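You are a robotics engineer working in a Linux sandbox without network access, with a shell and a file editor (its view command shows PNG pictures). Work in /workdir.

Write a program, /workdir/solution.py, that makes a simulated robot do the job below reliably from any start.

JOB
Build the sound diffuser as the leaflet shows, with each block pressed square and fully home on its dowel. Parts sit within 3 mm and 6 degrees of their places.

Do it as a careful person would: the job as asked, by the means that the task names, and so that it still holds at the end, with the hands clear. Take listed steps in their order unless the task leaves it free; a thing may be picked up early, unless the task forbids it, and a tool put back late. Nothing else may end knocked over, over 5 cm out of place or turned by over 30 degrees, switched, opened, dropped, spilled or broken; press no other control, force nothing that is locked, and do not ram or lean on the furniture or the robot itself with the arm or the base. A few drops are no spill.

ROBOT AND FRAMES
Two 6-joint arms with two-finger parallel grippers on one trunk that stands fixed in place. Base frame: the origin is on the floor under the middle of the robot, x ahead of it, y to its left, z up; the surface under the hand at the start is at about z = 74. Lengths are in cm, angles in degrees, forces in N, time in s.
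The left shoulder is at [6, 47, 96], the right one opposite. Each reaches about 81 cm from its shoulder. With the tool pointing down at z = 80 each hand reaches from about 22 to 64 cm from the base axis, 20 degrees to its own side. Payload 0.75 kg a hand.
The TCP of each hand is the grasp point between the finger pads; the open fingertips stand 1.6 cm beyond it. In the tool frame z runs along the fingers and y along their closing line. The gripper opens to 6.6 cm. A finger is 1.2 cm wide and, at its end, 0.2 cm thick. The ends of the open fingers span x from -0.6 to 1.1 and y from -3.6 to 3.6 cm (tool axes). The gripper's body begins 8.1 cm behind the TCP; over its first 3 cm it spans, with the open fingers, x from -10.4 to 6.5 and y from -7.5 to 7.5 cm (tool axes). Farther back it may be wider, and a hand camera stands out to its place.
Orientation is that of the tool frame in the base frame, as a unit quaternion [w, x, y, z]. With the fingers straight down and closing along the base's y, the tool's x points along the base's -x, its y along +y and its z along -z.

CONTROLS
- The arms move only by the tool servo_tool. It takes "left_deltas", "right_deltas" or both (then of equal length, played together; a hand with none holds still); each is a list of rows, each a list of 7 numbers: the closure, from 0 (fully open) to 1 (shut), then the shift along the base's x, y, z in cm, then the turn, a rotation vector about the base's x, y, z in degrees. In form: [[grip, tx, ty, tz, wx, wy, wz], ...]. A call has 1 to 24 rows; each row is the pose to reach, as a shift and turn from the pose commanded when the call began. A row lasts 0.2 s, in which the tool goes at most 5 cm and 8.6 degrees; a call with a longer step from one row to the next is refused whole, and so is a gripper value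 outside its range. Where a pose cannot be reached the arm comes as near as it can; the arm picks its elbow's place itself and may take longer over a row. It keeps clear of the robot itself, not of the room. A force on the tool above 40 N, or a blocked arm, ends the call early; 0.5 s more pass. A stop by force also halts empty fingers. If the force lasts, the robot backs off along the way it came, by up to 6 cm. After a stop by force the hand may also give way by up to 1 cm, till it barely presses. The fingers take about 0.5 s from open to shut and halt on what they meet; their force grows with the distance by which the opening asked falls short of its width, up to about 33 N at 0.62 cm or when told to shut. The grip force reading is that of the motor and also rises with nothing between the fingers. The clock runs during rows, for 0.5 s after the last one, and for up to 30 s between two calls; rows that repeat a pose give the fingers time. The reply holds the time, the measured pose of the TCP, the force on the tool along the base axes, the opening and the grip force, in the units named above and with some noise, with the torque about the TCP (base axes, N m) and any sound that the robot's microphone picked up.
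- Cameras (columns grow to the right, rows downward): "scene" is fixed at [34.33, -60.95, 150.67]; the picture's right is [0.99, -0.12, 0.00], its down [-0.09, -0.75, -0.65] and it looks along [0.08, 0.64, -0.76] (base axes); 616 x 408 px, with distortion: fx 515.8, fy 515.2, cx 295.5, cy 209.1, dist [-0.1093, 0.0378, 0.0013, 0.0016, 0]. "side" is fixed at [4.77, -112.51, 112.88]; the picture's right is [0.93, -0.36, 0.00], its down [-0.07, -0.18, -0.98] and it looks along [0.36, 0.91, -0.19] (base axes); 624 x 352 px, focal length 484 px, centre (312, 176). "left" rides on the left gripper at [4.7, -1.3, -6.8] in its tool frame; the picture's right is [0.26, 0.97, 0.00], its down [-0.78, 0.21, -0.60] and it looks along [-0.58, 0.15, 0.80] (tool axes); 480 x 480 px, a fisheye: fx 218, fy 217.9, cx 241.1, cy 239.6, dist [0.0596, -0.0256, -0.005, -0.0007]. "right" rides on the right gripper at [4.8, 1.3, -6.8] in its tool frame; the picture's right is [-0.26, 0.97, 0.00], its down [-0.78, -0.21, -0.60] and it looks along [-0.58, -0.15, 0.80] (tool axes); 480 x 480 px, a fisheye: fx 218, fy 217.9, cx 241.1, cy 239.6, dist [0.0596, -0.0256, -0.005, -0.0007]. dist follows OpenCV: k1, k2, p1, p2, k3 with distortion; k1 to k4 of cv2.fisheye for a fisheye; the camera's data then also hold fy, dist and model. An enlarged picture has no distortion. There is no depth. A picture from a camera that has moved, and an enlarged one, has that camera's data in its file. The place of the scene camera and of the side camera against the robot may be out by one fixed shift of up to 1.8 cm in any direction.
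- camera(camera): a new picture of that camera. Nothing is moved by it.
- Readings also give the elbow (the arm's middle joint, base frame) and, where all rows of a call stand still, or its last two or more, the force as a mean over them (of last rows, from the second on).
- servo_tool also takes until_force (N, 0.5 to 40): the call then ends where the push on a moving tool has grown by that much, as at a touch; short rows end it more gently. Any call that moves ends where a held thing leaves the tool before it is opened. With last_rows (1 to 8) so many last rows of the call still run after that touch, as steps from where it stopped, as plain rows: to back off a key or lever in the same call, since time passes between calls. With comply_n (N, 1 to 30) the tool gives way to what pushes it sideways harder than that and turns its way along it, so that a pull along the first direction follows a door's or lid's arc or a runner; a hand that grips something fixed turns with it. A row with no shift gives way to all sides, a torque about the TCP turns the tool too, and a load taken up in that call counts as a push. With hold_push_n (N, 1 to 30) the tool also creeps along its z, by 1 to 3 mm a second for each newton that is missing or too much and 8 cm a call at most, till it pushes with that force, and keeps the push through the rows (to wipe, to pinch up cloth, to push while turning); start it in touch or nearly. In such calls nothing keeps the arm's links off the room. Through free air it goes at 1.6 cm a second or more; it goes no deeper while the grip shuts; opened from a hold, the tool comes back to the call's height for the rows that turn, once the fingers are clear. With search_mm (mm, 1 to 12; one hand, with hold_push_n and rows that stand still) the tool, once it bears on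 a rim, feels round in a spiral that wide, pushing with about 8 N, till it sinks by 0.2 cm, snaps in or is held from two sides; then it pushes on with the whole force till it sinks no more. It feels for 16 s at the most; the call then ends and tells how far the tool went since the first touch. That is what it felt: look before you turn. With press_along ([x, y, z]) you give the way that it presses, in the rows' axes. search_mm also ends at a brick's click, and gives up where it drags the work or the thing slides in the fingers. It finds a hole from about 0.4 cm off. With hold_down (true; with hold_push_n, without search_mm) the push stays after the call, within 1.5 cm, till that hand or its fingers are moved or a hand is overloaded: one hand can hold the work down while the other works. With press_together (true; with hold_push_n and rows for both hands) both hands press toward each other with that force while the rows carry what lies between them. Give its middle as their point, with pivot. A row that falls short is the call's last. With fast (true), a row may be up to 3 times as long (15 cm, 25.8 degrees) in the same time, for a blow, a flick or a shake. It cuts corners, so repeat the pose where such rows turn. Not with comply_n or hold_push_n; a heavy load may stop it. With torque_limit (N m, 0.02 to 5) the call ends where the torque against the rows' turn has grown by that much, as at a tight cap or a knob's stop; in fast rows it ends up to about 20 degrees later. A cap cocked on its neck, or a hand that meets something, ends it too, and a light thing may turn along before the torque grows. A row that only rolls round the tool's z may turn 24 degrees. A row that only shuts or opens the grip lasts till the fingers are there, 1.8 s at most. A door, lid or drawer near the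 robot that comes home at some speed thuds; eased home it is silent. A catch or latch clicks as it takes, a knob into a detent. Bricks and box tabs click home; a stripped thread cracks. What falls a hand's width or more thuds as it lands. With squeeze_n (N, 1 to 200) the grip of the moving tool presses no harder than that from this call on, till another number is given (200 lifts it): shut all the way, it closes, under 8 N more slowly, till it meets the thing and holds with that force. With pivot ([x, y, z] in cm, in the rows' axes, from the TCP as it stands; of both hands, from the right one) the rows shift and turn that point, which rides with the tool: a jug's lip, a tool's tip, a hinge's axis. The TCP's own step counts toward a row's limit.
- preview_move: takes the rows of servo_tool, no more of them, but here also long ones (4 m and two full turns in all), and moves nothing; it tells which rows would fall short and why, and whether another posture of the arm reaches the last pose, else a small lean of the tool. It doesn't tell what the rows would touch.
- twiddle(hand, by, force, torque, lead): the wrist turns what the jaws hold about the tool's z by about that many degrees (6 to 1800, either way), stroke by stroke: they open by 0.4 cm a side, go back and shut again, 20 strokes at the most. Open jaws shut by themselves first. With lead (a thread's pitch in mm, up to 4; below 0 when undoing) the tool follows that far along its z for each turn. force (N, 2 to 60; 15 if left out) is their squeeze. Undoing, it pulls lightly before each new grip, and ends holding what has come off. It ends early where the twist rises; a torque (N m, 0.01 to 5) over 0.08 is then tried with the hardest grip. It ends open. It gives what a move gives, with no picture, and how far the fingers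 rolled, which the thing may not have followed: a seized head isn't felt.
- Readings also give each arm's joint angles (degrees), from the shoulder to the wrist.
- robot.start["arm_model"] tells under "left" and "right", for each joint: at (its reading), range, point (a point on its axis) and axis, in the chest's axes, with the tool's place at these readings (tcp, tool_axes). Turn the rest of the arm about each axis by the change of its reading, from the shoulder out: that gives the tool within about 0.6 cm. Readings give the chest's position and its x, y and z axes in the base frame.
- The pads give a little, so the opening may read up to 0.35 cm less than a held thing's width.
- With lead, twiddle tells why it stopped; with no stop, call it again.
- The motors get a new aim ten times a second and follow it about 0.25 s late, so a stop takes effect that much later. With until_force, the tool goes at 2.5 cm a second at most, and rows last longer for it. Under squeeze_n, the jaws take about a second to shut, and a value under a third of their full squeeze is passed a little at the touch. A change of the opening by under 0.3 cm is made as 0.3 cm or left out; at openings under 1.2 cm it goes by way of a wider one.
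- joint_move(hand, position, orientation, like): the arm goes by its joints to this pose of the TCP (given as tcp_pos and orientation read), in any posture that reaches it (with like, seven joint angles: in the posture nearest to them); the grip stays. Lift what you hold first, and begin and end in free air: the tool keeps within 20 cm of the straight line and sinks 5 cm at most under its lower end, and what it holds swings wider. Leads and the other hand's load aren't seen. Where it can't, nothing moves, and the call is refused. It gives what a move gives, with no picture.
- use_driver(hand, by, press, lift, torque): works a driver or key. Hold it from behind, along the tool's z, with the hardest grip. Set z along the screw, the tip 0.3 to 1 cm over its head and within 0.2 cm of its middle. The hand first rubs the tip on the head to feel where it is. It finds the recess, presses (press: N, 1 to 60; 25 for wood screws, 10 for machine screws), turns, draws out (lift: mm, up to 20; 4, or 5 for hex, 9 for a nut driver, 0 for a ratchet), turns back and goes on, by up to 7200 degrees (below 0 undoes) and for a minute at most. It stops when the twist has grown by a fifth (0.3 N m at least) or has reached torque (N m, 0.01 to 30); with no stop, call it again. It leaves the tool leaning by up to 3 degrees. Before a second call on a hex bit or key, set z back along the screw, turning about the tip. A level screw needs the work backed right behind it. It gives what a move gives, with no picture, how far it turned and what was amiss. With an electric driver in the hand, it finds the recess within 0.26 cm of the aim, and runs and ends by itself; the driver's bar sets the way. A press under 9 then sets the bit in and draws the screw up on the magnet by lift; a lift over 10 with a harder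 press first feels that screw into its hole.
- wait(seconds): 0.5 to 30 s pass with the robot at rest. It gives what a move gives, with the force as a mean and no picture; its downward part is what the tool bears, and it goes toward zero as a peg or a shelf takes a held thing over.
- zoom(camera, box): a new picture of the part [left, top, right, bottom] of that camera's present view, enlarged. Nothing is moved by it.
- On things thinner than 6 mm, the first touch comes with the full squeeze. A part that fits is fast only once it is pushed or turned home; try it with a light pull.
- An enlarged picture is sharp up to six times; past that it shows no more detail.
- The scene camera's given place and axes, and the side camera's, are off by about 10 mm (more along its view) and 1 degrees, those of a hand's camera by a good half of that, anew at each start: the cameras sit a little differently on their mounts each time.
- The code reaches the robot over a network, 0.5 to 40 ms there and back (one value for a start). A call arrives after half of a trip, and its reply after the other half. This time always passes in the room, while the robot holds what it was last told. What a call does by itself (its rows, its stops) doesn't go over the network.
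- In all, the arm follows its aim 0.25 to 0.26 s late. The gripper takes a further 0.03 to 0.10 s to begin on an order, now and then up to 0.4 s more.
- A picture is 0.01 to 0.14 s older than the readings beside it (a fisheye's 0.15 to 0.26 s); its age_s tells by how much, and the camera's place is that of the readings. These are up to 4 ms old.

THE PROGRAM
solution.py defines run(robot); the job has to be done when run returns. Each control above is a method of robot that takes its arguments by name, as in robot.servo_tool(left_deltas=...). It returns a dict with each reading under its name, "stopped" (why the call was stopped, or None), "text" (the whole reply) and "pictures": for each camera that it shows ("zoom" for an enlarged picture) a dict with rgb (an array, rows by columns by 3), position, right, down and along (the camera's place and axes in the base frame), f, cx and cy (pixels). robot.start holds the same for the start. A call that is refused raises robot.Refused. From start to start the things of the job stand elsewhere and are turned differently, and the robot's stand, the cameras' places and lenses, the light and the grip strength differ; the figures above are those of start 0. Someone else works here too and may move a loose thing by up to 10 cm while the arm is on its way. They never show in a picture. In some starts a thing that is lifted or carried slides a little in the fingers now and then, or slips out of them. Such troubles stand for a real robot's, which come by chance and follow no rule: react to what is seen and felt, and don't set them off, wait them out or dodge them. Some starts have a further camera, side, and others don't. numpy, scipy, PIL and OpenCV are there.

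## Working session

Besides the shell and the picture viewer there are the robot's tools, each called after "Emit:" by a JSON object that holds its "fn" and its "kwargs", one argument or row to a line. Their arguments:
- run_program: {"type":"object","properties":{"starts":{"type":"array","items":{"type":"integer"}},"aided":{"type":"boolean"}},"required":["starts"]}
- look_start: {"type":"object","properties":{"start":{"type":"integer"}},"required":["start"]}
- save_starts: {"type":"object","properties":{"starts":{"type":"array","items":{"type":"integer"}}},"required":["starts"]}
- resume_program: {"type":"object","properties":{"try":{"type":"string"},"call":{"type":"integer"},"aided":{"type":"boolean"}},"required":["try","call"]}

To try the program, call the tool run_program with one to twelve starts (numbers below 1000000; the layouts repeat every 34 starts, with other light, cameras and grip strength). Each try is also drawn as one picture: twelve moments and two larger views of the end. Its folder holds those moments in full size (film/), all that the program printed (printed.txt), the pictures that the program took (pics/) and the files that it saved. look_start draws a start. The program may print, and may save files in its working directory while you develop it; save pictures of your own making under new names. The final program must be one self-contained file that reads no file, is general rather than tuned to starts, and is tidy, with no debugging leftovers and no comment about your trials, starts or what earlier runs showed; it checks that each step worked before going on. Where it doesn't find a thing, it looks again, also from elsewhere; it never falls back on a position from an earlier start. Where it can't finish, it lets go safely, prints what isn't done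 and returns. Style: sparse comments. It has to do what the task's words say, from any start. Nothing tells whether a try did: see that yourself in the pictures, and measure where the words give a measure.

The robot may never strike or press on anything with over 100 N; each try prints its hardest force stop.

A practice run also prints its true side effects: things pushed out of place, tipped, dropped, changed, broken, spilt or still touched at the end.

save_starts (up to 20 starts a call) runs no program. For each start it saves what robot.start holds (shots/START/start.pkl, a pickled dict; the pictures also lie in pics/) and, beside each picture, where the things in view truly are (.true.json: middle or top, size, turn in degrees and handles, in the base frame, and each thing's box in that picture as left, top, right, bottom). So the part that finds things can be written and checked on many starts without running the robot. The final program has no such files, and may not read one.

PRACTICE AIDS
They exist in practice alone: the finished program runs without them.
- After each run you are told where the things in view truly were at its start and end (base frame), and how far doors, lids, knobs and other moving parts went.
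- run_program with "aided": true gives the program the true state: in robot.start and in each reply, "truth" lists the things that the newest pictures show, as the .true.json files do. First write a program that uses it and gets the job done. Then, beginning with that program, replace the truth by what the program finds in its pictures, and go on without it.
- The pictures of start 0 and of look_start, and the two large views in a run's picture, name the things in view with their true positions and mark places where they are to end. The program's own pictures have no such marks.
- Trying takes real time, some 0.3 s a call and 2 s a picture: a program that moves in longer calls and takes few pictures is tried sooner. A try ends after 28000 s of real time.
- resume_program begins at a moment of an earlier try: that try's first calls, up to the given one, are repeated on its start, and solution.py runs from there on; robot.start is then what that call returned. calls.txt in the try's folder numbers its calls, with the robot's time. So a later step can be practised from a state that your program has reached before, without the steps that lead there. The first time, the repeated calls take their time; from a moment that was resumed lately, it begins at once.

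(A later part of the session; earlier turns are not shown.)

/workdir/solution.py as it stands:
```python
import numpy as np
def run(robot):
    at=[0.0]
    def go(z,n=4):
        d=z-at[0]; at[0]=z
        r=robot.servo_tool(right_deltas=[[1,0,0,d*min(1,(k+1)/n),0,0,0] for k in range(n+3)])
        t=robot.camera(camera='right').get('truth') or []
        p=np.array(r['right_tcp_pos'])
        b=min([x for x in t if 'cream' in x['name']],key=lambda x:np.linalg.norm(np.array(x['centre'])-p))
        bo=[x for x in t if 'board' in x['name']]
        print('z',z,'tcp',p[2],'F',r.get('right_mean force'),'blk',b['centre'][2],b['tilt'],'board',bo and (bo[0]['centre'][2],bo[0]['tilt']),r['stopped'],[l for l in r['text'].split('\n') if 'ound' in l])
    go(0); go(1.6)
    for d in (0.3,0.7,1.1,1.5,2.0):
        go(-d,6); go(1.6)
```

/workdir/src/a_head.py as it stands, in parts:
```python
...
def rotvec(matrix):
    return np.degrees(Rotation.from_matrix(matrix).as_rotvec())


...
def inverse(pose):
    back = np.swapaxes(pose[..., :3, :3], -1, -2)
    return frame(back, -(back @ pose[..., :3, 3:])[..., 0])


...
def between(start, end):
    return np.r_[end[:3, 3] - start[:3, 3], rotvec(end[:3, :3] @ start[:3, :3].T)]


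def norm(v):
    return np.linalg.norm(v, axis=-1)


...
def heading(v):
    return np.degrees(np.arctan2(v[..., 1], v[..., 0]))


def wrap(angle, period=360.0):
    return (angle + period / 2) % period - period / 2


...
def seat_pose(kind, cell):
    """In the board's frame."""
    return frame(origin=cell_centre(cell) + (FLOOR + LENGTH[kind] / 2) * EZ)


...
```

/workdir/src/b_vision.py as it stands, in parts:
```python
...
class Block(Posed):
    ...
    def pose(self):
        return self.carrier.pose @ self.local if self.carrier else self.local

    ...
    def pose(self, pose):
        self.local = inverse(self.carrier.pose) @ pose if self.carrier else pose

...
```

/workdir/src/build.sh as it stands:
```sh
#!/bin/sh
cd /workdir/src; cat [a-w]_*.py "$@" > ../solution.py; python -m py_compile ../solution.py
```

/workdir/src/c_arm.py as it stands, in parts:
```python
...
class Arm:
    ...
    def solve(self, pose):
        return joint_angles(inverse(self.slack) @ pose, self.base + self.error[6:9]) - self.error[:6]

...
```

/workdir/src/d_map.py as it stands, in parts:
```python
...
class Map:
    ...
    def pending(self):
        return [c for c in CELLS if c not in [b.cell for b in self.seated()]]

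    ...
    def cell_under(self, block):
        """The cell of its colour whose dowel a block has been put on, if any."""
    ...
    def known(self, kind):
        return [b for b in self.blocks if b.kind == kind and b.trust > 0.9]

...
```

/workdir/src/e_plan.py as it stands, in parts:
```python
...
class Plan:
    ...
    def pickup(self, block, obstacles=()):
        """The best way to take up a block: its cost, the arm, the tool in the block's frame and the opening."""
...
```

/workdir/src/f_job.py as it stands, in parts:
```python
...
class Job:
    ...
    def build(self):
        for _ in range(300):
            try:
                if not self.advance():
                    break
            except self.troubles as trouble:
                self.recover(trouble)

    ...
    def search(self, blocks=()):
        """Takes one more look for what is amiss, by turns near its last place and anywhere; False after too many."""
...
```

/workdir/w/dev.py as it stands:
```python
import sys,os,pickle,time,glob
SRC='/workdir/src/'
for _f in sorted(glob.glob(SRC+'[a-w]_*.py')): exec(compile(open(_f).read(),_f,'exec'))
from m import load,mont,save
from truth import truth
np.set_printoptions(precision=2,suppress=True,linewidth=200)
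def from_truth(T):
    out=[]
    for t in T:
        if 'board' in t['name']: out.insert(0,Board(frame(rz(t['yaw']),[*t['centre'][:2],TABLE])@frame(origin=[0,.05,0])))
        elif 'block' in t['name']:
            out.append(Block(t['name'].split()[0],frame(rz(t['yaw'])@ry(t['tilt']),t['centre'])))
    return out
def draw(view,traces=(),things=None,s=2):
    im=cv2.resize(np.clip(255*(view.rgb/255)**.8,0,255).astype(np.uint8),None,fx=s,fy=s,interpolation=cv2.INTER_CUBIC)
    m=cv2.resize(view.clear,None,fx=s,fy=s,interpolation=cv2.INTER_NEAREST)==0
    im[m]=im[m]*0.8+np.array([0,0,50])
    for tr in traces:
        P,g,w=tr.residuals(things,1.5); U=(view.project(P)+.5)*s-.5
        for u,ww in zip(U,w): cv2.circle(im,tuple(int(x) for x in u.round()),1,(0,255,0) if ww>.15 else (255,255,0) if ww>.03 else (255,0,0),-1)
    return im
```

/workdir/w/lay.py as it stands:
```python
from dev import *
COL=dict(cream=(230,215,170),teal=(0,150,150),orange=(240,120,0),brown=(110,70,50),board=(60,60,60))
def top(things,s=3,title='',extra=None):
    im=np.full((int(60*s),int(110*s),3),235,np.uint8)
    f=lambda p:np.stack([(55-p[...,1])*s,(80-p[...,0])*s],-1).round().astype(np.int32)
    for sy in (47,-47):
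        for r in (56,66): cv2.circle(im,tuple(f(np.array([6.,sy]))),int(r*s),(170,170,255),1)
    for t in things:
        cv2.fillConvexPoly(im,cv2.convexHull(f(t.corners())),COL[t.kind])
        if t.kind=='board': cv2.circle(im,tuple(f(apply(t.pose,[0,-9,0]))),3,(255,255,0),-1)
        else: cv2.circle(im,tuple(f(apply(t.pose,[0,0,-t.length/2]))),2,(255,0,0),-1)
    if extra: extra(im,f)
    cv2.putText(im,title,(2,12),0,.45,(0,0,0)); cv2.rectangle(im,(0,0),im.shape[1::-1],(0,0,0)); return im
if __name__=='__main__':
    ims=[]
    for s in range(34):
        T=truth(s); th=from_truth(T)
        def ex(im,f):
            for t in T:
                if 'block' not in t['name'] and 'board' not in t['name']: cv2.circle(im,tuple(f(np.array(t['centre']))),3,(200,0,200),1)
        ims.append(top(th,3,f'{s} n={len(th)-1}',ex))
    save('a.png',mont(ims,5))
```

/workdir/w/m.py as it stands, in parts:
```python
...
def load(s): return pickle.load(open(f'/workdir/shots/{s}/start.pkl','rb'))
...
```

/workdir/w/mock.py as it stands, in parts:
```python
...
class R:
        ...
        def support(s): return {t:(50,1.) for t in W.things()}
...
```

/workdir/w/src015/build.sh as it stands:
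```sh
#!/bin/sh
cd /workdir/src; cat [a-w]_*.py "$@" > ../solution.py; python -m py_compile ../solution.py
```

```bash
cd /workdir/src; cat > x_log.py <<'E'


# ---- development logging
import pickle, time, traceback, io, zlib, base64
np.set_printoptions(precision=2, suppress=True, linewidth=250)
OUT = open('out.txt', 'w'); S = dict(t=0, n=0, calls=0, truth=None, looks=[], step=0)
def P(*a): print('%4.0f' % S['t'], *a, file=OUT, flush=True)
class Spy:
    def __init__(s, r): s.r = r; s.start = r.start; s.Refused = r.Refused
    def __getattr__(s, n):
        def f(**k):
            o = getattr(s.r, n)(**k); S['calls'] += 1; S['t'] = o.get('clock', S['t'])
            if n == 'camera': S['truth'] = o.get('truth')
            for l in o.get('text', '').split('\n'):
                if 'sound' in l or 'thud' in l or 'click' in l: P('   SOUND', l[:150])
                if 'out of reach' in l: P('   REACH', l[:250])
            return o
        return f
class Pk(pickle.Pickler):
    def persistent_id(s, o):
        if isinstance(o, Spy): return 'robot'
        if o is S['J'].troubles: return 'troubles'
        if isinstance(o, type) and globals().get(o.__name__) is o: return o.__name__
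class Up(pickle.Unpickler):
    def persistent_load(s, n): return S[n] if n in ('robot', 'troubles') else globals()[n]
def name(b): return '%s(%.1f,%.1f,%.1f)' % (b.kind, *b.pose[:3, 3])
def wrap_(cls, n, before=None, after=None):
    f = getattr(cls, n)
    def g(*a, **k):
        if before: before(*a)
        r = f(*a, **k)
        if after: after(r, *a)
        return r
    setattr(cls, n, g)
tilt_ = lambda t: '%.0f' % np.degrees(np.arccos(np.clip(-t[2, 2], -1, 1)))
def after_look(v, W, a):
    S['n'] += 1; txt = ''
    if a.load:
        txt = ' load %.2f %s' % (a.load.seen, between(S.get('grasp', a.load.local), a.load.local)[[0, 2, 4]]); S['grasp'] = a.load.local
        if 'home' in S: txt += ' err %s' % between(S['home'], inverse(W.board.pose) @ a.load.pose)
    else: S.pop('grasp', 0)
    n, sup = np.array(list(v.support.values()) or [[0, 0]]).T
    low = [name(t) + '%.1f' % s[1] for t, s in v.support.items() if s[0] > 20 and s[1] < .6]
    sl = between(inverse(a.slack) @ a.pose, a.pose)
    new = ['+' + name(b) for b in W.blocks if b not in S.get('had', ())] if W.usable is not None else []; S['had'] = list(W.blocks)
    P('   v%03d c%d %s n%d sup %.2f/%d slack %.2f/%.2f' % (S['n'], S['calls'], a.side[0], len(W.blocks), n @ sup / max(1, n.sum()), n.sum(), norm(sl[:3]), norm(sl[3:])) + txt, *low, *new)
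    S['looks'].append(dict(n=S['n'], call=S['calls'], side=a.side, joints=a.joints, gap=a.gap, error=a.error, pose=v.pose, grey=a.grey, truth=S['truth'], board=W.board and W.board.pose, blocks=[(b.kind, b.pose, b.cell, b.trust, b.hole_odds, b is a.load) for b in W.blocks]))
wrap_(Map, 'look', None, after_look)
wrap_(Map, 'drop', lambda W, b: b.proven and P('   drop', name(b)))
def before_fetch(J, plan, b):
    c, a, g, o = plan.pickup(b); P('FETCH', '' if plan.cells else 'aside', a.side, name(b), 'cost %.1f tilt %s open %.1f hole %.1f' % (c, tilt_(b.pose @ g), o, b.hole_odds), 'q', a.solve(b.pose @ g).round())
wrap_(Job, 'fetch', before_fetch)
wrap_(Job, 'place', lambda J, a, p: P('PLACE', 'up' if p[2, 2] > .9 else 'lying', p[:2, 3], 'tilt', tilt_(p @ inverse(a.load.local))))
def before_seat(J, a, h, c): S['home'] = h; P('SEAT', c, a.load.kind, a.side, 'tilt', tilt_(h @ inverse(a.load.local)), 'q', a.solve(J.world.board.pose @ h @ inverse(a.load.local)).round())
wrap_(Job, 'seat', before_seat, lambda r, *a: S.pop('home', 0))
err_ = lambda J, b, c: between(seat_pose(b.kind, c), squared_up(inverse(J.world.board.pose) @ b.pose))
def before_secure(J, b): S['cell'] = J.world.cell_under(b); P('SECURE', name(b), err_(J, b, S['cell']))
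wrap_(Job, 'secure', before_secure, lambda r, J, b: P('   fixed' if b.cell else '   NOT FIXED', S.get('err')))
sq0 = squared_up
def squared_up(p):
    r = sq0(p); S['err'] = np.r_[wrap(r[:2, 3] - PITCH / 2, PITCH), wrap(r[2, 3] - FLOOR, 1.5), rotvec(r[:3, :3])]; return r
wrap_(Job, 'slide', lambda J, a, t, w, s: P('SLIDE', a.side, s, w, 'tilt', tilt_(t), 'from', J.world.board.pose[:2, 3], heading(J.world.board.pose[:3, 0])))
wrap_(Job, 'search', lambda J, *a: P('SEARCH', J.searches, [len(J.world.known(k)) for k in STEPS], 'board %.1f' % J.world.board.trust))
wrap_(Job, 'unblock', lambda J, *a: P('UNBLOCK', a[0], a[-1]))
wrap_(Job, 'nudge', lambda J, b, c: P('NUDGE', name(b)))
wrap_(Job, 'inspect', lambda J: P('INSPECT'))
def before_recover(J, t):
    P('TROUBLE', str(t)[:110], 'gap', J.active.gap, J.active.force); S.pop('home', 0)
    if isinstance(t, ValueError): P(traceback.format_exc())
wrap_(Job, 'recover', before_recover)
wrap_(Map, 'stake_out', None, lambda r, W, v: P('SURVEYED', np.array(W.bounds), ' '.join('%s%.1f/%.1f' % (b.kind[:2], b.trust, b.hole_odds) for b in W.blocks)))
def at_(a):
    return ['at', between(S['home'], inverse(S['J'].world.board.pose) @ a.load.pose)[:3]] if 'home' in S and a.load else []
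def after_line(r, a, pose, pace=.5, learn=True):
    if not learn or pace <= .3: P('      line miss', between(pose, a.pose)[:3], *at_(a))
wrap_(Arm, 'line', None, after_line)
wrap_(Arm, 'press', None, lambda r, a, p, pt, f, sw=0: P('      press %.0f' % f, 'sway' * (sw > 0), 'F', a.force, 'miss', between(p, a.pose)[:3], *at_(a)))
wrap_(Arm, 'grip', None, lambda r, a, o: o or a.load or P('      gap', a.gap))
def before_advance(J):
    S['step'] += 1
    if J.world.usable is not None:
        f = io.BytesIO(); Pk(f).dump(J); open('s%04d.bin' % S['calls'], 'wb').write(zlib.compress(f.getvalue()))
    if S['t'] > S.get('until', 3500): raise SystemError('time')
wrap_(Job, 'advance', before_advance)
wrap_(Job, 'build', lambda J: S.update(J=J))
run0 = run
def run(robot):
    try:
        S['robot'] = Spy(robot); S['troubles'] = (Halted, robot.Refused, ValueError)
        if 'STATE' in globals():
            J = Up(io.BytesIO(zlib.decompress(base64.b64decode(STATE)))).load(); globals()['Job'].__new__ = lambda *a: J; Job.__init__ = lambda *a: None
            S['until'] = robot.start['clock'] + SPAN; S['calls'] = CALL
        run0(S['robot'])
    except SystemError: pass
    except Exception: P(traceback.format_exc()); raise
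    finally:
        P('END cpu %.0f steps %d' % (time.process_time(), S['step']), 'pending', S['J'].world.pending()); pickle.dump(S['looks'], open('looks.pkl', 'wb'))
E
cat > resume.sh <<'E'
#!/bin/sh
# resume.sh RUN CALL SPAN
cd /workdir/src; printf "\nSTATE='%s'\nCALL=%d\nSPAN=%d\n" "$(base64 -w0 ../runs/$1/s$(printf %04d $2).bin)" $2 $3 > x_state.py; ./build.sh x_log.py x_state.py
E
chmod +x resume.sh; ./build.sh x_log.py; cd ../w; export OMP_NUM_THREADS=1; (python mock.py -d $(seq 34 67) > o1.txt 2>&1 &); ls ../runs/015_start1/pics | head -8
```

```text
000_left.json
000_left.png
000_right.json
000_right.png
000_scene.json
000_scene.png
000_side.json
000_side.png
```

Emit:
{"fn": "run_program", "kwargs": {
  "starts": [0,1,8,9],
  "aided": true
}}

```text
start 0: the program crashed; ended at 1373 s after 965 calls; force stops 13, the hardest at 45 N; side effects: none; picture: runs/019_start0/film.png
truly, at the start (base frame, cm): diffuser board middle [48.9, -1.5, 75.7], turned -90.0 degrees; cream block middle [48.8, -17.8, 75.5], turned 75.0 degrees; cream block middle [29.3, -10.8, 75.5], turned -103.0 degrees; cream block middle [35.7, -10.8, 75.5], turned 87.0 degrees; cream block middle [38.6, 23.5, 75.5], turned -7.0 degrees; teal block middle [50.4, -25.0, 76.0], turned -85.0 degrees; teal block middle [31.1, 22.5, 76.0], turned 17.0 degrees; teal block middle [60.2, 23.9, 76.0], turned -53.0 degrees; orange block middle [47.7, 24.9, 76.0], turned -33.0 degrees; orange block middle [41.0, -17.9, 76.0], turned -139.0 degrees; orange block middle [32.5, 3.3, 76.0], turned 151.0 degrees; orange block middle [62.7, 2.6, 76.0], turned -109.0 degrees; brown block middle [36.0, 12.1, 76.0], turned -11.0 degrees; brown block middle [58.9, -15.6, 76.0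], turned -12.0 degrees; brown block middle [59.6, -24.6, 76.0], turned 60.0 degrees; green plug middle [38.1, 30.5, 74.6], turned -90.0 degrees
truly, at the end (base frame, cm): diffuser board middle [35.6, 2.4, 75.7], turned -107.0 degrees; cream block middle [38.2, 3.8, 77.5], turned 163.0 degrees; cream block middle [33.1, 1.0, 77.5], turned -106.0 degrees; cream block middle [39.8, -5.4, 77.5], turned -17.0 degrees; cream block middle [31.5, 10.1, 77.5], turned -18.0 degrees; teal block middle [37.0, -0.2, 79.0], turned 163.0 degrees; teal block middle [35.5, 8.9, 79.0], turned 164.0 degrees; teal block middle [27.9, -1.8, 79.0], turned -16.0 degrees; orange block middle [39.4, 7.7, 80.5], turned -17.0 degrees; orange block middle [31.9, -3.0, 80.5], turned 163.0 degrees; orange block middle [30.3, 6.2, 80.5], turned -16.0 degrees; orange block middle [41.0, -1.4, 80.5], turned -17.0 degrees; brown block middle [34.3, 5.0, 82.0], turned -107.0 degrees; brown block middle [42.2, 2.6, 82.0], turned -17.0 degrees; brown block middle [35.8, -4.2, 82.0], turned -17.0 degrees; blue plug middle [38.1, 43.0, 74.6], turned -90.0 degrees
Traceback (most recent call last):
  File "solution.py", line 2111, in run
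    run0(S['robot'])
    ~~~~^^^^^^^^^^^^
  File "solution.py", line 2013, in run
    job.build()
    ~~~~~~~~~^^
  File "solution.py", line 2049, in g
    r = f(*a, **k)
  File "solution.py", line 1577, in build
    if not self.advance():
           ~~~~~~~~~~~~^^
  File "solution.py", line 2049, in g
    r = f(*a, **k)
  File "solution.py", line 1595, in advance
    return not self.inspect()
               ~~~~~~~~~~~~^^
  File "solution.py", line 2049, in g
    r = f(*a, **k)
  File "solution.py", line 1701, in inspect
    shares.setdefault(block, []).extend([seen] * (count > 15))
                                        ~~~~~~~^~~~~~~~~~~~~~
TypeError: can't multiply sequence by non-int of type 'numpy.bool'

start 1: the program ran to its end; ended at 1680 s after 1011 calls; force stops 0; side effects: none; picture: runs/019_start1/film.png
truly, at the start (base frame, cm): diffuser board middle [54.0, -11.5, 75.7], turned -90.0 degrees; cream block middle [39.1, -20.1, 75.5], turned 179.0 degrees; cream block middle [46.2, -27.7, 75.5], turned 31.0 degrees; cream block middle [50.3, 14.4, 75.5], turned -153.0 degrees; cream block middle [64.9, 3.9, 75.5], turned 35.0 degrees; teal block middle [54.2, -35.0, 76.0], turned -148.0 degrees; teal block middle [39.8, -12.7, 76.0], turned -37.0 degrees; teal block middle [35.4, 16.5, 76.0], turned -46.0 degrees; orange block middle [65.4, 16.7, 76.0], turned 76.0 degrees; orange block middle [36.7, -32.0, 76.0], turned -31.0 degrees; orange block middle [39.9, -3.6, 76.0], turned 53.0 degrees; orange block middle [64.6, -25.3, 76.0], turned 144.0 degrees; brown block middle [57.6, -26.1, 76.0], turned -50.0 degrees; brown block middle [38.5, -41.9, 76.0], turned 22.0 degrees; brown block middle [62.5, -33.8, 76.0],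 turned 50.0 degrees; green plug middle [43.0, 20.5, 74.6], turned -90.0 degrees
truly, at the end (base frame, cm): diffuser board middle [42.6, -13.6, 75.7], turned -79.0 degrees; cream block middle [35.4, -8.7, 77.5], turned 101.0 degrees; cream block middle [41.0, -16.1, 77.5], turned -169.0 degrees; cream block middle [44.3, -11.2, 77.5], turned 101.0 degrees; cream block middle [66.4, 1.3, 75.5], turned 26.0 degrees; teal block middle [59.2, -46.8, 76.0], turned -85.0 degrees; teal block middle [41.2, -50.9, 76.0], turned -127.0 degrees; teal block middle [35.4, 16.5, 76.0], turned -46.0 degrees; orange block middle [45.1, 13.3, 76.0], turned 168.0 degrees; orange block middle [50.4, -46.5, 76.0], turned 81.0 degrees; orange block middle [40.4, -34.9, 76.0], turned 162.0 degrees; orange block middle [33.7, -51.9, 78.5], turned -90.0 degrees; brown block middle [60.6, -23.4, 76.0], turned -122.0 degrees; brown block middle [38.5, -41.9, 76.0], turned 22.0 degrees; brown block middle [49.9, 6.3, 80.0], turned -152.0 degrees; blue plug middle [43.0, 33.0, 74.6], turned -90.0 degrees
Not done: no block is seated in row 1 column 2, row 1 column 3, row 1 column 4, row 2 column 1, row 2 column 3, row 2 column 4, row 3 column 1, row 3 column 2, row 3 column 4, row 4 column 2, row 4 column 4

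start 8: the program crashed; ended at 1668 s after 1099 calls; force stops 3, the hardest at 41 N; side effects: none; picture: runs/019_start8/film.png
truly, at the start (base frame, cm): diffuser board middle [56.4, -0.6, 75.7], turned -84.0 degrees; cream block middle [49.9, -19.3, 75.5], turned 152.0 degrees; cream block middle [42.4, -19.4, 75.5], turned -8.0 degrees; cream block middle [45.2, 14.5, 75.5], turned 14.0 degrees; cream block middle [67.2, 26.1, 75.5], turned -108.0 degrees; teal block middle [35.8, 6.0, 76.0], turned -66.0 degrees; teal block middle [35.0, 23.2, 76.0], turned -79.0 degrees; teal block middle [55.8, 22.0, 76.0], turned -101.0 degrees; orange block middle [66.9, 16.7, 76.0], turned -40.0 degrees; orange block middle [50.2, -32.3, 76.0], turned 64.0 degrees; orange block middle [46.7, 25.2, 76.0], turned -59.0 degrees; orange block middle [36.5, 31.4, 76.0], turned 34.0 degrees; brown block middle [37.7, -9.2, 76.0], turned 135.0 degrees; brown block middle [65.6, -15.6, 76.0], turned 0.0 degrees; brown block middle [60.8, -24.2, 76.0], turned 87.0 degrees; green plug middle [43.1, 30.5, 74.6], turned -90.0 degrees
truly, at the end (base frame, cm): diffuser board middle [41.8, -14.3, 75.7], turned -95.0 degrees; cream block middle [47.5, -21.0, 77.5], turned -4.0 degrees; cream block middle [39.6, -16.2, 77.5], turned -95.0 degrees; cream block middle [36.2, -7.5, 77.5], turned -5.0 degrees; cream block middle [44.1, -12.4, 77.5], turned 86.0 degrees; teal block middle [43.7, -16.5, 79.0], turned 176.0 degrees; teal block middle [40.3, -7.9, 79.0], turned 86.0 degrees; teal block middle [35.1, -19.9, 79.0], turned 85.0 degrees; orange block middle [39.3, -20.3, 80.5], turned -5.0 degrees; orange block middle [44.5, -8.3, 80.5], turned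 175.0 degrees; orange block middle [47.9, -16.9, 80.5], turned 85.0 degrees; orange block middle [35.8, -11.7, 80.5], turned 175.0 degrees; brown block middle [48.2, -12.8, 82.0], turned 175.0 degrees; brown block middle [43.4, -20.7, 82.0], turned 175.0 degrees; brown block middle [40.0, -12.0, 82.0], turned 175.0 degrees; blue plug middle [43.1, 43.0, 74.6], turned -90.0 degrees
Traceback (most recent call last):
  File "solution.py", line 2111, in run
    run0(S['robot'])
    ~~~~^^^^^^^^^^^^
  File "solution.py", line 2013, in run
    job.build()
    ~~~~~~~~~^^
  File "solution.py", line 2049, in g
    r = f(*a, **k)
  File "solution.py", line 1577, in build
    if not self.advance():
           ~~~~~~~~~~~~^^
  File "solution.py", line 2049, in g
    r = f(*a, **k)
  File "solution.py", line 1595, in advance
    return not self.inspect()
               ~~~~~~~~~~~~^^
  File "solution.py", line 2049, in g
    r = f(*a, **k)
  File "solution.py", line 1701, in inspect
    shares.setdefault(block, []).extend([seen] * (count > 15))
                                        ~~~~~~~^~~~~~~~~~~~~~
TypeError: can't multiply sequence by non-int of type 'numpy.bool'

start 9: the program crashed; ended at 1499 s after 1059 calls; force stops 11, the hardest at 41 N; side effects: none; picture: runs/019_start9/film.png
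truly, at the start (base frame, cm): diffuser board middle [48.9, -6.5, 75.7], turned -90.0 degrees; cream block middle [34.0, -34.4, 75.5], turned 51.0 degrees; cream block middle [31.8, -25.2, 75.5], turned -39.0 degrees; cream block middle [29.1, 8.8, 75.5], turned 2.0 degrees; cream block middle [57.5, 11.3, 75.5], turned -133.0 degrees; teal block middle [62.7, -30.8, 76.0], turned 172.0 degrees; teal block middle [30.6, 16.3, 76.0], turned -129.0 degrees; teal block middle [64.4, -9.0, 76.0], turned 130.0 degrees; orange block middle [50.3, 20.2, 76.0], turned -62.0 degrees; orange block middle [53.6, -37.1, 76.0], turned 18.0 degrees; orange block middle [41.7, 10.1, 76.0], turned -26.0 degrees; orange block middle [42.7, 20.6, 76.0], turned -104.0 degrees; brown block middle [31.5, -6.2, 76.0], turned -115.0 degrees; brown block middle [59.3, -22.5, 76.0], turned -22.0 degrees; brown block middle [44.0, -25.2, 76.0], turned 93.0 degrees; green plug middle [38.0, 27.9, 74.6], turned -97.0 degrees
truly, at the end (base frame, cm): diffuser board middle [37.2, -8.5, 75.7], turned -73.0 degrees; cream block middle [29.4, -4.3, 77.5], turned 108.0 degrees; cream block middle [38.6, -5.9, 77.5], turned 108.0 degrees; cream block middle [35.8, -11.0, 77.5], turned -72.0 degrees; cream block middle [45.0, -12.5, 77.5], turned -162.0 degrees; teal block middle [39.8, -9.8, 79.0], turned -163.0 degrees; teal block middle [33.4, -3.1, 79.0], turned -163.0 degrees; teal block middle [33.1, -16.2, 79.0], turned -162.0 degrees; orange block middle [37.1, -15.0, 80.5], turned 17.0 degrees; orange block middle [43.8, -8.6, 80.5], turned -162.0 degrees; orange block middle [30.6, -8.3, 80.5], turned 17.0 degrees; orange block middle [37.3, -1.9, 80.5], turned 107.0 degrees; brown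 block middle [42.5, -4.6, 82.0], turned 18.0 degrees; brown block middle [34.6, -7.1, 82.0], turned -73.0 degrees; brown block middle [41.0, -13.8, 82.0], turned 17.0 degrees; blue plug middle [38.1, 38.0, 74.6], turned -90.0 degrees
Traceback (most recent call last):
  File "solution.py", line 2111, in run
    run0(S['robot'])
    ~~~~^^^^^^^^^^^^
  File "solution.py", line 2013, in run
    job.build()
    ~~~~~~~~~^^
  File "solution.py", line 2049, in g
    r = f(*a, **k)
  File "solution.py", line 1577, in build
    if not self.advance():
           ~~~~~~~~~~~~^^
  File "solution.py", line 2049, in g
    r = f(*a, **k)
  File "solution.py", line 1595, in advance
    return not self.inspect()
               ~~~~~~~~~~~~^^
  File "solution.py", line 2049, in g
    r = f(*a, **k)
  File "solution.py", line 1701, in inspect
    shares.setdefault(block, []).extend([seen] * (count > 15))
                                        ~~~~~~~^~~~~~~~~~~~~~
TypeError: can't multiply sequence by non-int of type 'numpy.bool'
```

```bash
cd /workdir/runs; cat > ../w/brief.py <<'E'
import sys,re
for run in sys.argv[1:]:
    o=run+':'
    for l in open(f'/workdir/runs/{run}/out.txt'):
        t=l[:4].strip(); w=l[5:].split()
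        if not w: continue
        if w[0]=='FETCH':
            m=re.search(r'(aside)? (\w)\w+ (\w\w)\w+\((.*?),(.*?),.*cost (\S+) tilt (\d+) open (\S+) hole (\S+)',l)
            o+=' |%s %s%s%s(%d,%d)%s%s'%(t,'p'*bool(m[1]),m[2].upper(),m[3],float(m[4]),float(m[5]),'X'*(m[8]=='6.6'),'?'*(float(m[9])<3))
        elif w[0]=='PLACE': o+='>'+w[1][0]
        elif w[0]=='SEAT': o+='>S'+w[1][1]+w[2][0]
        elif w[0]=='press': o+='w' if 'sway' in l else ''
        elif w[0]=='SECURE': o+=' T'
        elif w[0]=='NOT': o+='!'
        elif w[0]=='TROUBLE': o+=' [%s %s]'%(t,re.sub(r'the |\(.*?\)','',l[13:].split(' gap')[0])[:52])
        elif w[0]=='SEARCH': o+=' s' if w[-1][0]!='-' and float(w[-1])>.9 else ' b'
        elif w[0] in('SLIDE','UNBLOCK','NUDGE','INSPECT','REACH','SOUND'): o+=' '+w[0]
        elif w[0]=='drop': o+=' -'+w[1][:2]
        elif w[0]=='END': o+=' '+l.strip()[:60]
    print(re.sub(r'(( \S+){1,3}?)\1{3,}',lambda m:m[1]+'*%d'%(len(m[0])//len(m[1])),o))
E
python ../w/brief.py 019_start{0,1,8,9}; cut -c1-150 ../w/o1.txt | grep -v '^  '
```

```text
019_start0: |70 pRcr(35,-10)>u |101 pRor(32,3)>l |122 pLbr(36,12)>u SLIDE b b |179 Rcr(49,-17)>S11 T |217 Rcr(29,-10)>S22 T [254 stopped in row 5 : force on tool passed its limit at] T [266 stopped in row 5 : force on tool passed its limit at] T [274 stopped in row 5 : force on tool passed its limit at] T [283 stopped in row 5 : force on tool passed its limit at] T |285 Lcr(38,23)>S30 T |326 Rcr(32,-18)>S03 T |372 Rte(50,-25)>S12w T [430 stopped in row 5 : force on tool passed its limit at] T |442 Lte(31,22)>u |475 Lte(39,18)>S20 T |517 Lte(60,24)>l |547 Lte(37,20)>u |578 Lte(36,19)>S33 T [624 stopped in row 4 : force on tool passed its limit at] T |636 Ror(37,-28)>u -or |667 Ror(50,-23)>S31w T [723 stopped in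 row 5 : force on tool passed its limit at] T [733 stopped in row 5 : force on tool passed its limit at] T [743 stopped in row 5 : force on tool passed its limit at] T |755 Ror(41,-17)>l |774 Ror(35,-15)>u |802 Ror(46,-14)>S23 T |851 Ror(63,2)>u |880 Ror(39,-16)>S02 T [934 stopped in row 5 : force on tool passed its limit at] T [943 stopped in row 5 : force on tool passed its limit at] T |954 Lor(48,25)>l |985 Lor(41,21)>u |1010 Lor(44,18)>S10 T |1062 Lbr(55,18)>S21 T |1119 Rbr(60,-24)>l |1147 Rbr(36,-15)>u |1172 Rbr(50,-5)>S13 T |1229 Rbr(59,-15)>l |1256 Rbr(38,-18)>u |1281 Rbr(51,-6)>S01 T [1344 stopped in row 5 : force on tool passed its limit at] T [1355 stopped in row 5 : force on tool passed its limit at] T INSPECT 1373 END cpu 70 steps 105 pending []
019_start1: s*5 |97 pRor(36,-32)?>l |120 pRte(39,-12)?>l |144 pRcr(39,-20)>u |163 pRte(54,-35)>l |186 pRcr(46,-27)>u |206 pRbr(62,-33)>l |232 pRbr(45,-30)>u |257 pRbr(57,-26)X [270 block is not between fingers] -or |272 pRbr(57,-26)X>l -or |299 pRbr(44,-28)>l |315 pRor(66,-24)?>u |342 pRbr(43,-27)>l |364 pRbr(49,-29)>l |380 pRor(39,-3)>l SLIDE [422 stopped in row 11 : held thing left tool; commanded ] b SLIDE b b |449 Rcr(35,6)>S22 T |492 Lcr(44,9)>S30 [518 block or board has shifted]>S30 T |553 Lcr(50,14)>u |579 Rcr(38,4)>S11 T UNBLOCK |629 pRor(35,-31)>l UNBLOCK |647 pLor(65,16)X>l s*5 UNBLOCK SLIDE b b UNBLOCK |736 pRbr(47,-29)>l UNBLOCK NUDGE UNBLOCK NUDGE -cr UNBLOCK NUDGE s UNBLOCK NUDGE s UNBLOCK NUDGE s UNBLOCK SLIDE b b UNBLOCK NUDGE s*38 -or UNBLOCK NUDGE s*4 -or UNBLOCK NUDGE s*85 -or UNBLOCK NUDGE s*88 1680 END cpu 242 steps 300 pending [(0, 1), (0, 2), (0, 3), 
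019_start8: |70 pRbr(37,-9)?>l |111 pRcr(42,-19)>l |135 pRcr(49,-19)>l |164 pRbr(65,-15)X>l SLIDE -br [202 stopped in row 9 : held thing left tool; commanded p] b SLIDE b b |232 Lcr(44,14)>S30 T |282 Lcr(67,26)>u -br s s |322 Rcr(44,1)>S11 T [364 stopped in row 5 : force on tool passed its limit at] T |375 Lcr(36,14)>u |404 Rcr(42,1)>S22w T |461 Rcr(37,-29)>l |479 Rcr(44,1)>l |496 Rcr(42,1)X>l |512 Lcr(44,0)>u |543 Rcr(44,0)>u |570 Rcr(39,-28)>S03 T |608 Lte(34,23)>u -te |648 Rte(44,1)>S20 T |706 Rte(35,5) [713 hand met something on its way down] |714 Lte(35,5)>l |741 Rte(41,4)>S12w T |815 Lte(55,22)>l |845 Lte(41,3)>u |873 Rte(39,3)>S33w T s |936 Lor(36,31)? |944 Lor(36,31)>u |978 Ror(43,4)>S31 T |1038 Lor(46,25)>u |1066 Ror(43,3)>S02 -br -br T -br s s |1131 Ror(49,-32)>u>u |1170 Ror(54,-23)>S10 -br -br T |1222 Lor(66,16)>l |1250 Lor(39,8)>u |1284 Ror(45,1)>S23 T |1342 Rbr(42,-42)>u |1366 Rbr(45,-33)>S01 T |1422 Rbr(52,-46)>u |1451 Rbr(46,-33) [1461 stopped in row 5 : held thing left tool; commanded p] -br s |1467 Rbr(46,-33)? |1472 Rbr(46,-33)? |1475 Rbr(46,-33)>S13 T [1531 stopped in row 5 : force on tool passed its limit at] T |1542 Rbr(61,-27)>l |1567 Rbr(52,-31)>u |1602 Rbr(47,-34)>S21 T [1651 stopped in row 5 : force on tool passed its limit at] T INSPECT 1668 END cpu 77 steps 125 pending []
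019_start9: |69 pRbr(31,-6)>l [94 stopped in row 7 : held thing left tool; commanded p] -br s |101 pRbr(34,-9)?>l SLIDE [141 stopped in row 8 : held thing left tool; commanded p] b SLIDE b b |172 Rcr(31,-25)>S11 T [213 stopped in row 5 : force on tool passed its limit at] T |226 Rcr(29,8)>S22 T |266 Rcr(33,-34)>S30 T [302 stopped in row 5 : force on tool passed its limit at] T [313 stopped in row 5 : force on tool passed its limit at] T |325 Lcr(57,11)>u |351 Rcr(31,7)>u |378 Rcr(34,-25)>S03 [388 stopped in row 5 : held thing left tool; commanded p] -cr s |397 Rcr(38,-27)>S03 T |442 Rte(62,-31)>u |470 Rte(52,-48)>S12 T |513 Lte(30,16)>l |543 Lte(33,19)>u |570 Lte(33,17)>S20w T [625 stopped in row 5 : force on tool passed its limit at] T UNBLOCK SLIDE b b UNBLOCK NUDGE -te |686 Rte(67,-10)X>u |712 Rte(34,-26)>S33w T -br |773 Lor(42,20) -or -or>u |803 Lor(53,10)>S10 T |854 Ror(53,-37)>u |883 Ror(54,-30)>S02 T |932 Lor(41,10)>l |957 Lor(36,10)>u |992 Lor(39,10)>S31 T [1038 stopped in row 5 : force on tool passed its limit at] T |1048 Lor(50,20)>l |1070 Lor(38,11)>u>u |1098 Ror(35,8)>S23 T |1159 Rbr(42,-44)>u |1183 Rbr(41,-38)>S01 T |1245 Rbr(44,-25)>u |1275 Rbr(44,-23)>S13 T [1335 stopped in row 5 : force on tool passed its limit at] T [1345 stopped in row 5 : force on tool passed its limit at] T [1354 stopped in row 5 : force on tool passed its limit at] T [1363 stopped in row 5 : force on tool passed its limit at] T |1364 Rbr(59,-22)>l |1390 Rbr(41,-28)>u |1420 Rbr(43,-24)>S21 T [1472 stopped in row 4 : force on tool passed its limit at] T [1482 stopped in row 5 : force on tool passed its limit at] T INSPECT 1499 END cpu 72 steps 118 pending []
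34 left 0 mv 28 park 2 X 2  sim 1092 cpu 36 r [-13.   6.]
35 left 12 mv 7 park 5  sim 256 cpu 4 r [-13.   0.]
36 left 0 mv 30 park 3 X 2  sim 1191 cpu 22 r [-12.   0.]
37 left 0 mv 30 park 2 X 2  sim 1183 cpu 37 r [-12.  -6.]
38 left 0 mv 26 park 2 X 1  sim 1086 cpu 34 l [-13.   2.]
39 left 0 mv 30 park 3 X 1  sim 1198 cpu 36 r [-12. -10.]
40 left 0 mv 31 park 3 X 1  sim 1214 cpu 35 r [-13.  -5.]
41 left 0 mv 28 park 3 X 1  sim 1118 cpu 30 r [-10.  -8.]
42 left 0 mv 34 park 5 X 1  sim 1356 cpu 23 r [-14. -12.]
43 left 0 mv 28 park 1 X 1 unb 1 nudge 1  sim 1163 cpu 27 r [-13.   0.]
44 left 0 mv 26 park 3  sim 1093 cpu 21 r [-13.   0.]
45 left 0 mv 28 park 4 X 1 unb 1  sim 1129 cpu 31 r [-12.  -7.]
46 left 0 mv 26 park 3 X 2  sim 1091 cpu 31 r [-13.   5.]
47 left 0 mv 28 park 3 X 2  sim 1142 cpu 25 r [-16.   0.]
48 left 0 mv 31 park 6 X 1  sim 1209 cpu 26 r [-15.  -5.]
49 left 0 mv 29 park 3 X 4 unb 3  sim 1143 cpu 31
50 left 0 mv 29 park 3 X 2  sim 1147 cpu 33 l [-12.   2.]
51 left 0 mv 28 park 2 X 1  sim 1149 cpu 21 r [-12.  -2.]
52 left 0 mv 30 park 4  sim 1135 cpu 31 r [-9. -7.]
53 left 0 mv 29 park 2 X 1  sim 1118 cpu 31 l [-12.   1.]
54 left 0 mv 29 park 2 X 2  sim 1141 cpu 31 l [-14.   1.]
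55 left 0 mv 37 park 10 X 3  sim 1414 cpu 30 r [-16. -22.]
56 left 0 mv 33 park 8  sim 1342 cpu 31 r [-15. -16.]
57 left 0 mv 30 park 3 X 2  sim 1158 cpu 31 r [-13.   6.]
58 left 0 mv 30 park 2 X 1  sim 1209 cpu 27 l [-8. 14.]
59 left 0 mv 31 park 5 X 1  sim 1168 cpu 32 r [-12.  -7.]
60 left 0 mv 26 park 2 X 2  sim 1066 cpu 31 r [-13.   2.]
61 left 0 mv 29 park 4 X 2  sim 1165 cpu 26 r [-13. -14.]
62 left 0 mv 29 park 2 X 3  sim 1117 cpu 30 r [-13.   0.]
63 left 0 mv 30 park 2 X 1 unb 1 nudge 1  sim 1253 cpu 29 r [-13.   1.]
64 left 0 mv 31 park 4 X 1  sim 1203 cpu 31 r [-13.  -6.]
65 left 0 mv 25 park 2 X 1  sim 1058 cpu 20 r [-15.   2.]
66 left 0 mv 32 park 5 X 1  sim 1266 cpu 27 r [-12. -12.]
67 left 0 mv 26 X 1  sim 1007 cpu 24
```

```bash
cd /workdir/runs; grep -A12 SECURE 019_start0/out.txt | grep -E 'SECURE|press|TROUB|fixed|FIXED|line' | head -44 | cut -c1-150; grep -h 'fixed\|FIXED' 019_*/out.txt | cut -c8-70 | head -50 | paste - - 
```

```text
 208 SECURE cream(38.6,4.0,77.5) [-0.04  0.   -0.01 -0.09 -0.11  0.4 ]
 212       line miss [ 0.12 -0.05  0.1 ]
 214       press 16  F [12.2 15.7 26.8] miss [ 0.14 -0.09  0.1 ]
 217    fixed [-0.05  0.   -0.02  0.1   0.15  0.35]
 223       line miss [0.11 0.19 0.26]
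 245 SECURE cream(33.4,1.2,77.5) [-0.03  0.01 -0.04  0.31  0.1   0.54]
 250       line miss [ 0.1  -0.06  0.06]
 251       press 16  F [ 3.1  1.  24.5] miss [ 0.11 -0.08  0.07]
 253       press 26  F [ 1.5  0.6 31.9] miss [ 0.12 -0.09  0.06]
 254 TROUBLE stopped in row 5 (right hand): the force on the tool passed its limit at 40 N (the readings are from after the gap 1.62 [-0.9 -0.5  1.3]
 256 SECURE cream(33.4,1.2,77.5) [-0.01  0.02 -0.03  0.41  0.07  0.4 ]
 260       line miss [ 0.02 -0.09  0.13]
 261       press 16  F [ 0.6  1.6 26.9] miss [ 0.04 -0.11  0.13]
 263       press 24  F [ 1.9 -1.3 32.9] miss [ 0.04 -0.12  0.12]
 264       press 26  F [-1.7 -5.3 32.5] miss [ 0.04 -0.12  0.12]
 266 TROUBLE stopped in row 5 (right hand): the force on the tool passed its limit at 41 N (the readings are from after the gap 1.59 [-0.7 -0.4  0.9]
 267 SECURE cream(33.4,1.2,77.5) [-0.01  0.03 -0.03  0.49 -0.    0.33]
 271       line miss [-0.01 -0.15  0.08]
 273       press 16  F [-2.7 -6.8 23.1] miss [ 0.01 -0.14  0.08]
 274 TROUBLE stopped in row 5 (right hand): the force on the tool passed its limit at 42 N (the readings are from after the gap 1.62 [-3.6 -5.1  0.1]
 276 SECURE cream(33.4,1.2,77.5) [-0.01  0.03 -0.02  0.52 -0.05  0.34]
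 280       line miss [-0.08  0.08  0.06]
 281       press 16  F [ 1.8  4.3 23.3] miss [-0.05  0.05  0.07]
 283 TROUBLE stopped in row 5 (right hand): the force on the tool passed its limit at 40 N (the readings are from after the gap 1.59 [-1.2  0.2  1.6]
 285 SECURE cream(33.4,1.2,77.5) [-0.    0.03 -0.02  0.59 -0.06  0.33]
 285    fixed [-0.    0.03 -0.02  0.59 -0.06  0.33]
 297       line miss [0.07 0.08 0.05]
 304       line miss [-0.05  0.02 -0.17] at [-0.01 -0.05  1.93]
 307       line miss [ 0.02  0.01 -0.04] at [-0.02  0.02  0.61]
 315 SECURE cream(31.9,10.4,77.6) [-0.07  0.05  0.11  0.62  0.6  -0.45]
 320       line miss [ 0.05 -0.02 -0.  ]
 322       press 16  F [ 5.6 -7.4 25.8] miss [ 0.03  0.01 -0.14]
 323       press 24  F [ 7.1 -8.5 32.3] miss [ 0.02  0.04 -0.14]
 326    fixed [-0.04 -0.02  0.12  0.45  0.13 -0.64]
 341       line miss [ 0.    0.09 -0.02]
 361 SECURE cream(40.2,-5.2,77.5) [-0.01 -0.   -0.02  0.22  0.25 -0.02]
 366       line miss [0.07 0.   0.07]
 367       press 16  F [ 7.5  9.3 28. ] miss [ 0.1  -0.02  0.04]
 369       press 21  F [ 6.7  5.9 34.5] miss [ 0.1  -0.02  0.04]
 372    fixed [ 0.01  0.01 -0.01  0.3   0.17  0.01]
 384       line miss [0.09 0.01 0.03]
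 417 SECURE teal(37.4,-0.1,79.0) [ 0.02  0.05 -0.02  0.43 -0.01 -0.06]
 424       line miss [ 0.02 -0.05 -0.12]
 426       press 16  F [10.2 15.2 24.9] miss [ 0.04 -0.08 -0.16]
 fixed [-0.05  0.   -0.02  0.1   0.15  0.35]	 fixed [-0.    0.03 -0.02  0.59 -0.06  0.33]
 fixed [-0.04 -0.02  0.12  0.45  0.13 -0.64]	 fixed [ 0.01  0.01 -0.01  0.3   0.17  0.01]
 fixed [ 0.01  0.01 -0.01  0.41  0.29  0.44]	 fixed [ 0.01 -0.06 -0.13  0.52  0.41  0.43]
 fixed [ 0.05 -0.04 -0.06 -0.31 -0.08  0.29]	 fixed [ 0.01 -0.04  0.   -0.18 -0.32  0.75]
 fixed [ 0.01 -0.03 -0.05  0.31 -0.02  0.01]	 fixed [ 0.02  0.05 -0.05  0.23  0.11 -0.14]
 fixed [ 0.   -0.08 -0.1  -0.11  0.06 -0.26]	 fixed [ 0.   -0.03  0.08 -0.63 -0.36 -0.47]
 fixed [ 0.   -0.04 -0.12  0.41  0.05  0.24]	 fixed [ 0.06 -0.04 -0.01 -0.6  -0.42  0.06]
 fixed [ 0.04 -0.03 -0.05 -0.1  -0.56  0.04]	 fixed [-0.02 -0.02  0.01  0.27 -0.41  0.21]
 fixed [ 0.03 -0.   -0.05 -0.19 -0.22 -0.06]	 fixed [-0.01 -0.03  0.1   0.68 -0.1   0.45]
 fixed [ 0.03  0.03 -0.01  0.12 -0.33  0.35]	 fixed [-0.03  0.01 -0.04  0.24 -0.    0.16]
 fixed [ 0.03  0.01 -0.03  0.24 -0.18  0.58]	 fixed [0.   0.04 0.05 0.17 0.12 0.93]
 fixed [ 0.03  0.   -0.01  0.1   0.12  0.54]	 fixed [ 0.05  0.01 -0.07 -0.06  0.12  0.03]
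 fixed [-0.03 -0.02 -0.04 -0.09 -0.12  0.17]	 fixed [ 0.04  0.    0.07 -0.06 -0.25  0.16]
 fixed [-0.    0.03 -0.05 -0.26 -0.01 -0.49]	 fixed [ 0.01 -0.02  0.07 -0.38  0.12  0.03]
 fixed [ 0.02 -0.   -0.05 -0.5  -0.02 -0.05]	 fixed [ 0.05  0.02 -0.1  -0.33  0.08  0.15]
 fixed [ 0.01  0.02 -0.05 -0.21  0.06 -0.34]	 fixed [-0.04  0.   -0.05  0.2   0.04  0.58]
 fixed [ 0.    0.01 -0.04  0.34 -0.03  0.5 ]	 fixed [ 0.   -0.01 -0.03  0.26 -0.05  0.45]
 fixed [ 0.03  0.02 -0.06  0.27 -0.01  0.56]	 fixed [ 0.04  0.03 -0.04 -0.08 -0.42 -0.54]
 fixed [ 0.02  0.02 -0.06 -0.52 -0.25 -0.44]	 fixed [ 0.   -0.06 -0.06  0.25  0.3   0.47]
 fixed [ 0.01  0.01 -0.   -0.17 -0.41  0.06]	 fixed [ 0.05  0.01 -0.06 -0.24  0.2   0.26]
 fixed [ 0.03 -0.02  0.01 -0.05 -0.07 -0.15]	 fixed [ 0.   -0.   -0.06 -0.18  0.27 -0.21]
 fixed [-0.02 -0.01 -0.09 -0.11 -0.63  0.6 ]	 fixed [-0.02  0.02 -0.08 -0.14 -0.39  0.11]
 fixed [-0.01 -0.02 -0.1  -0.42 -0.55  0.39]	
```

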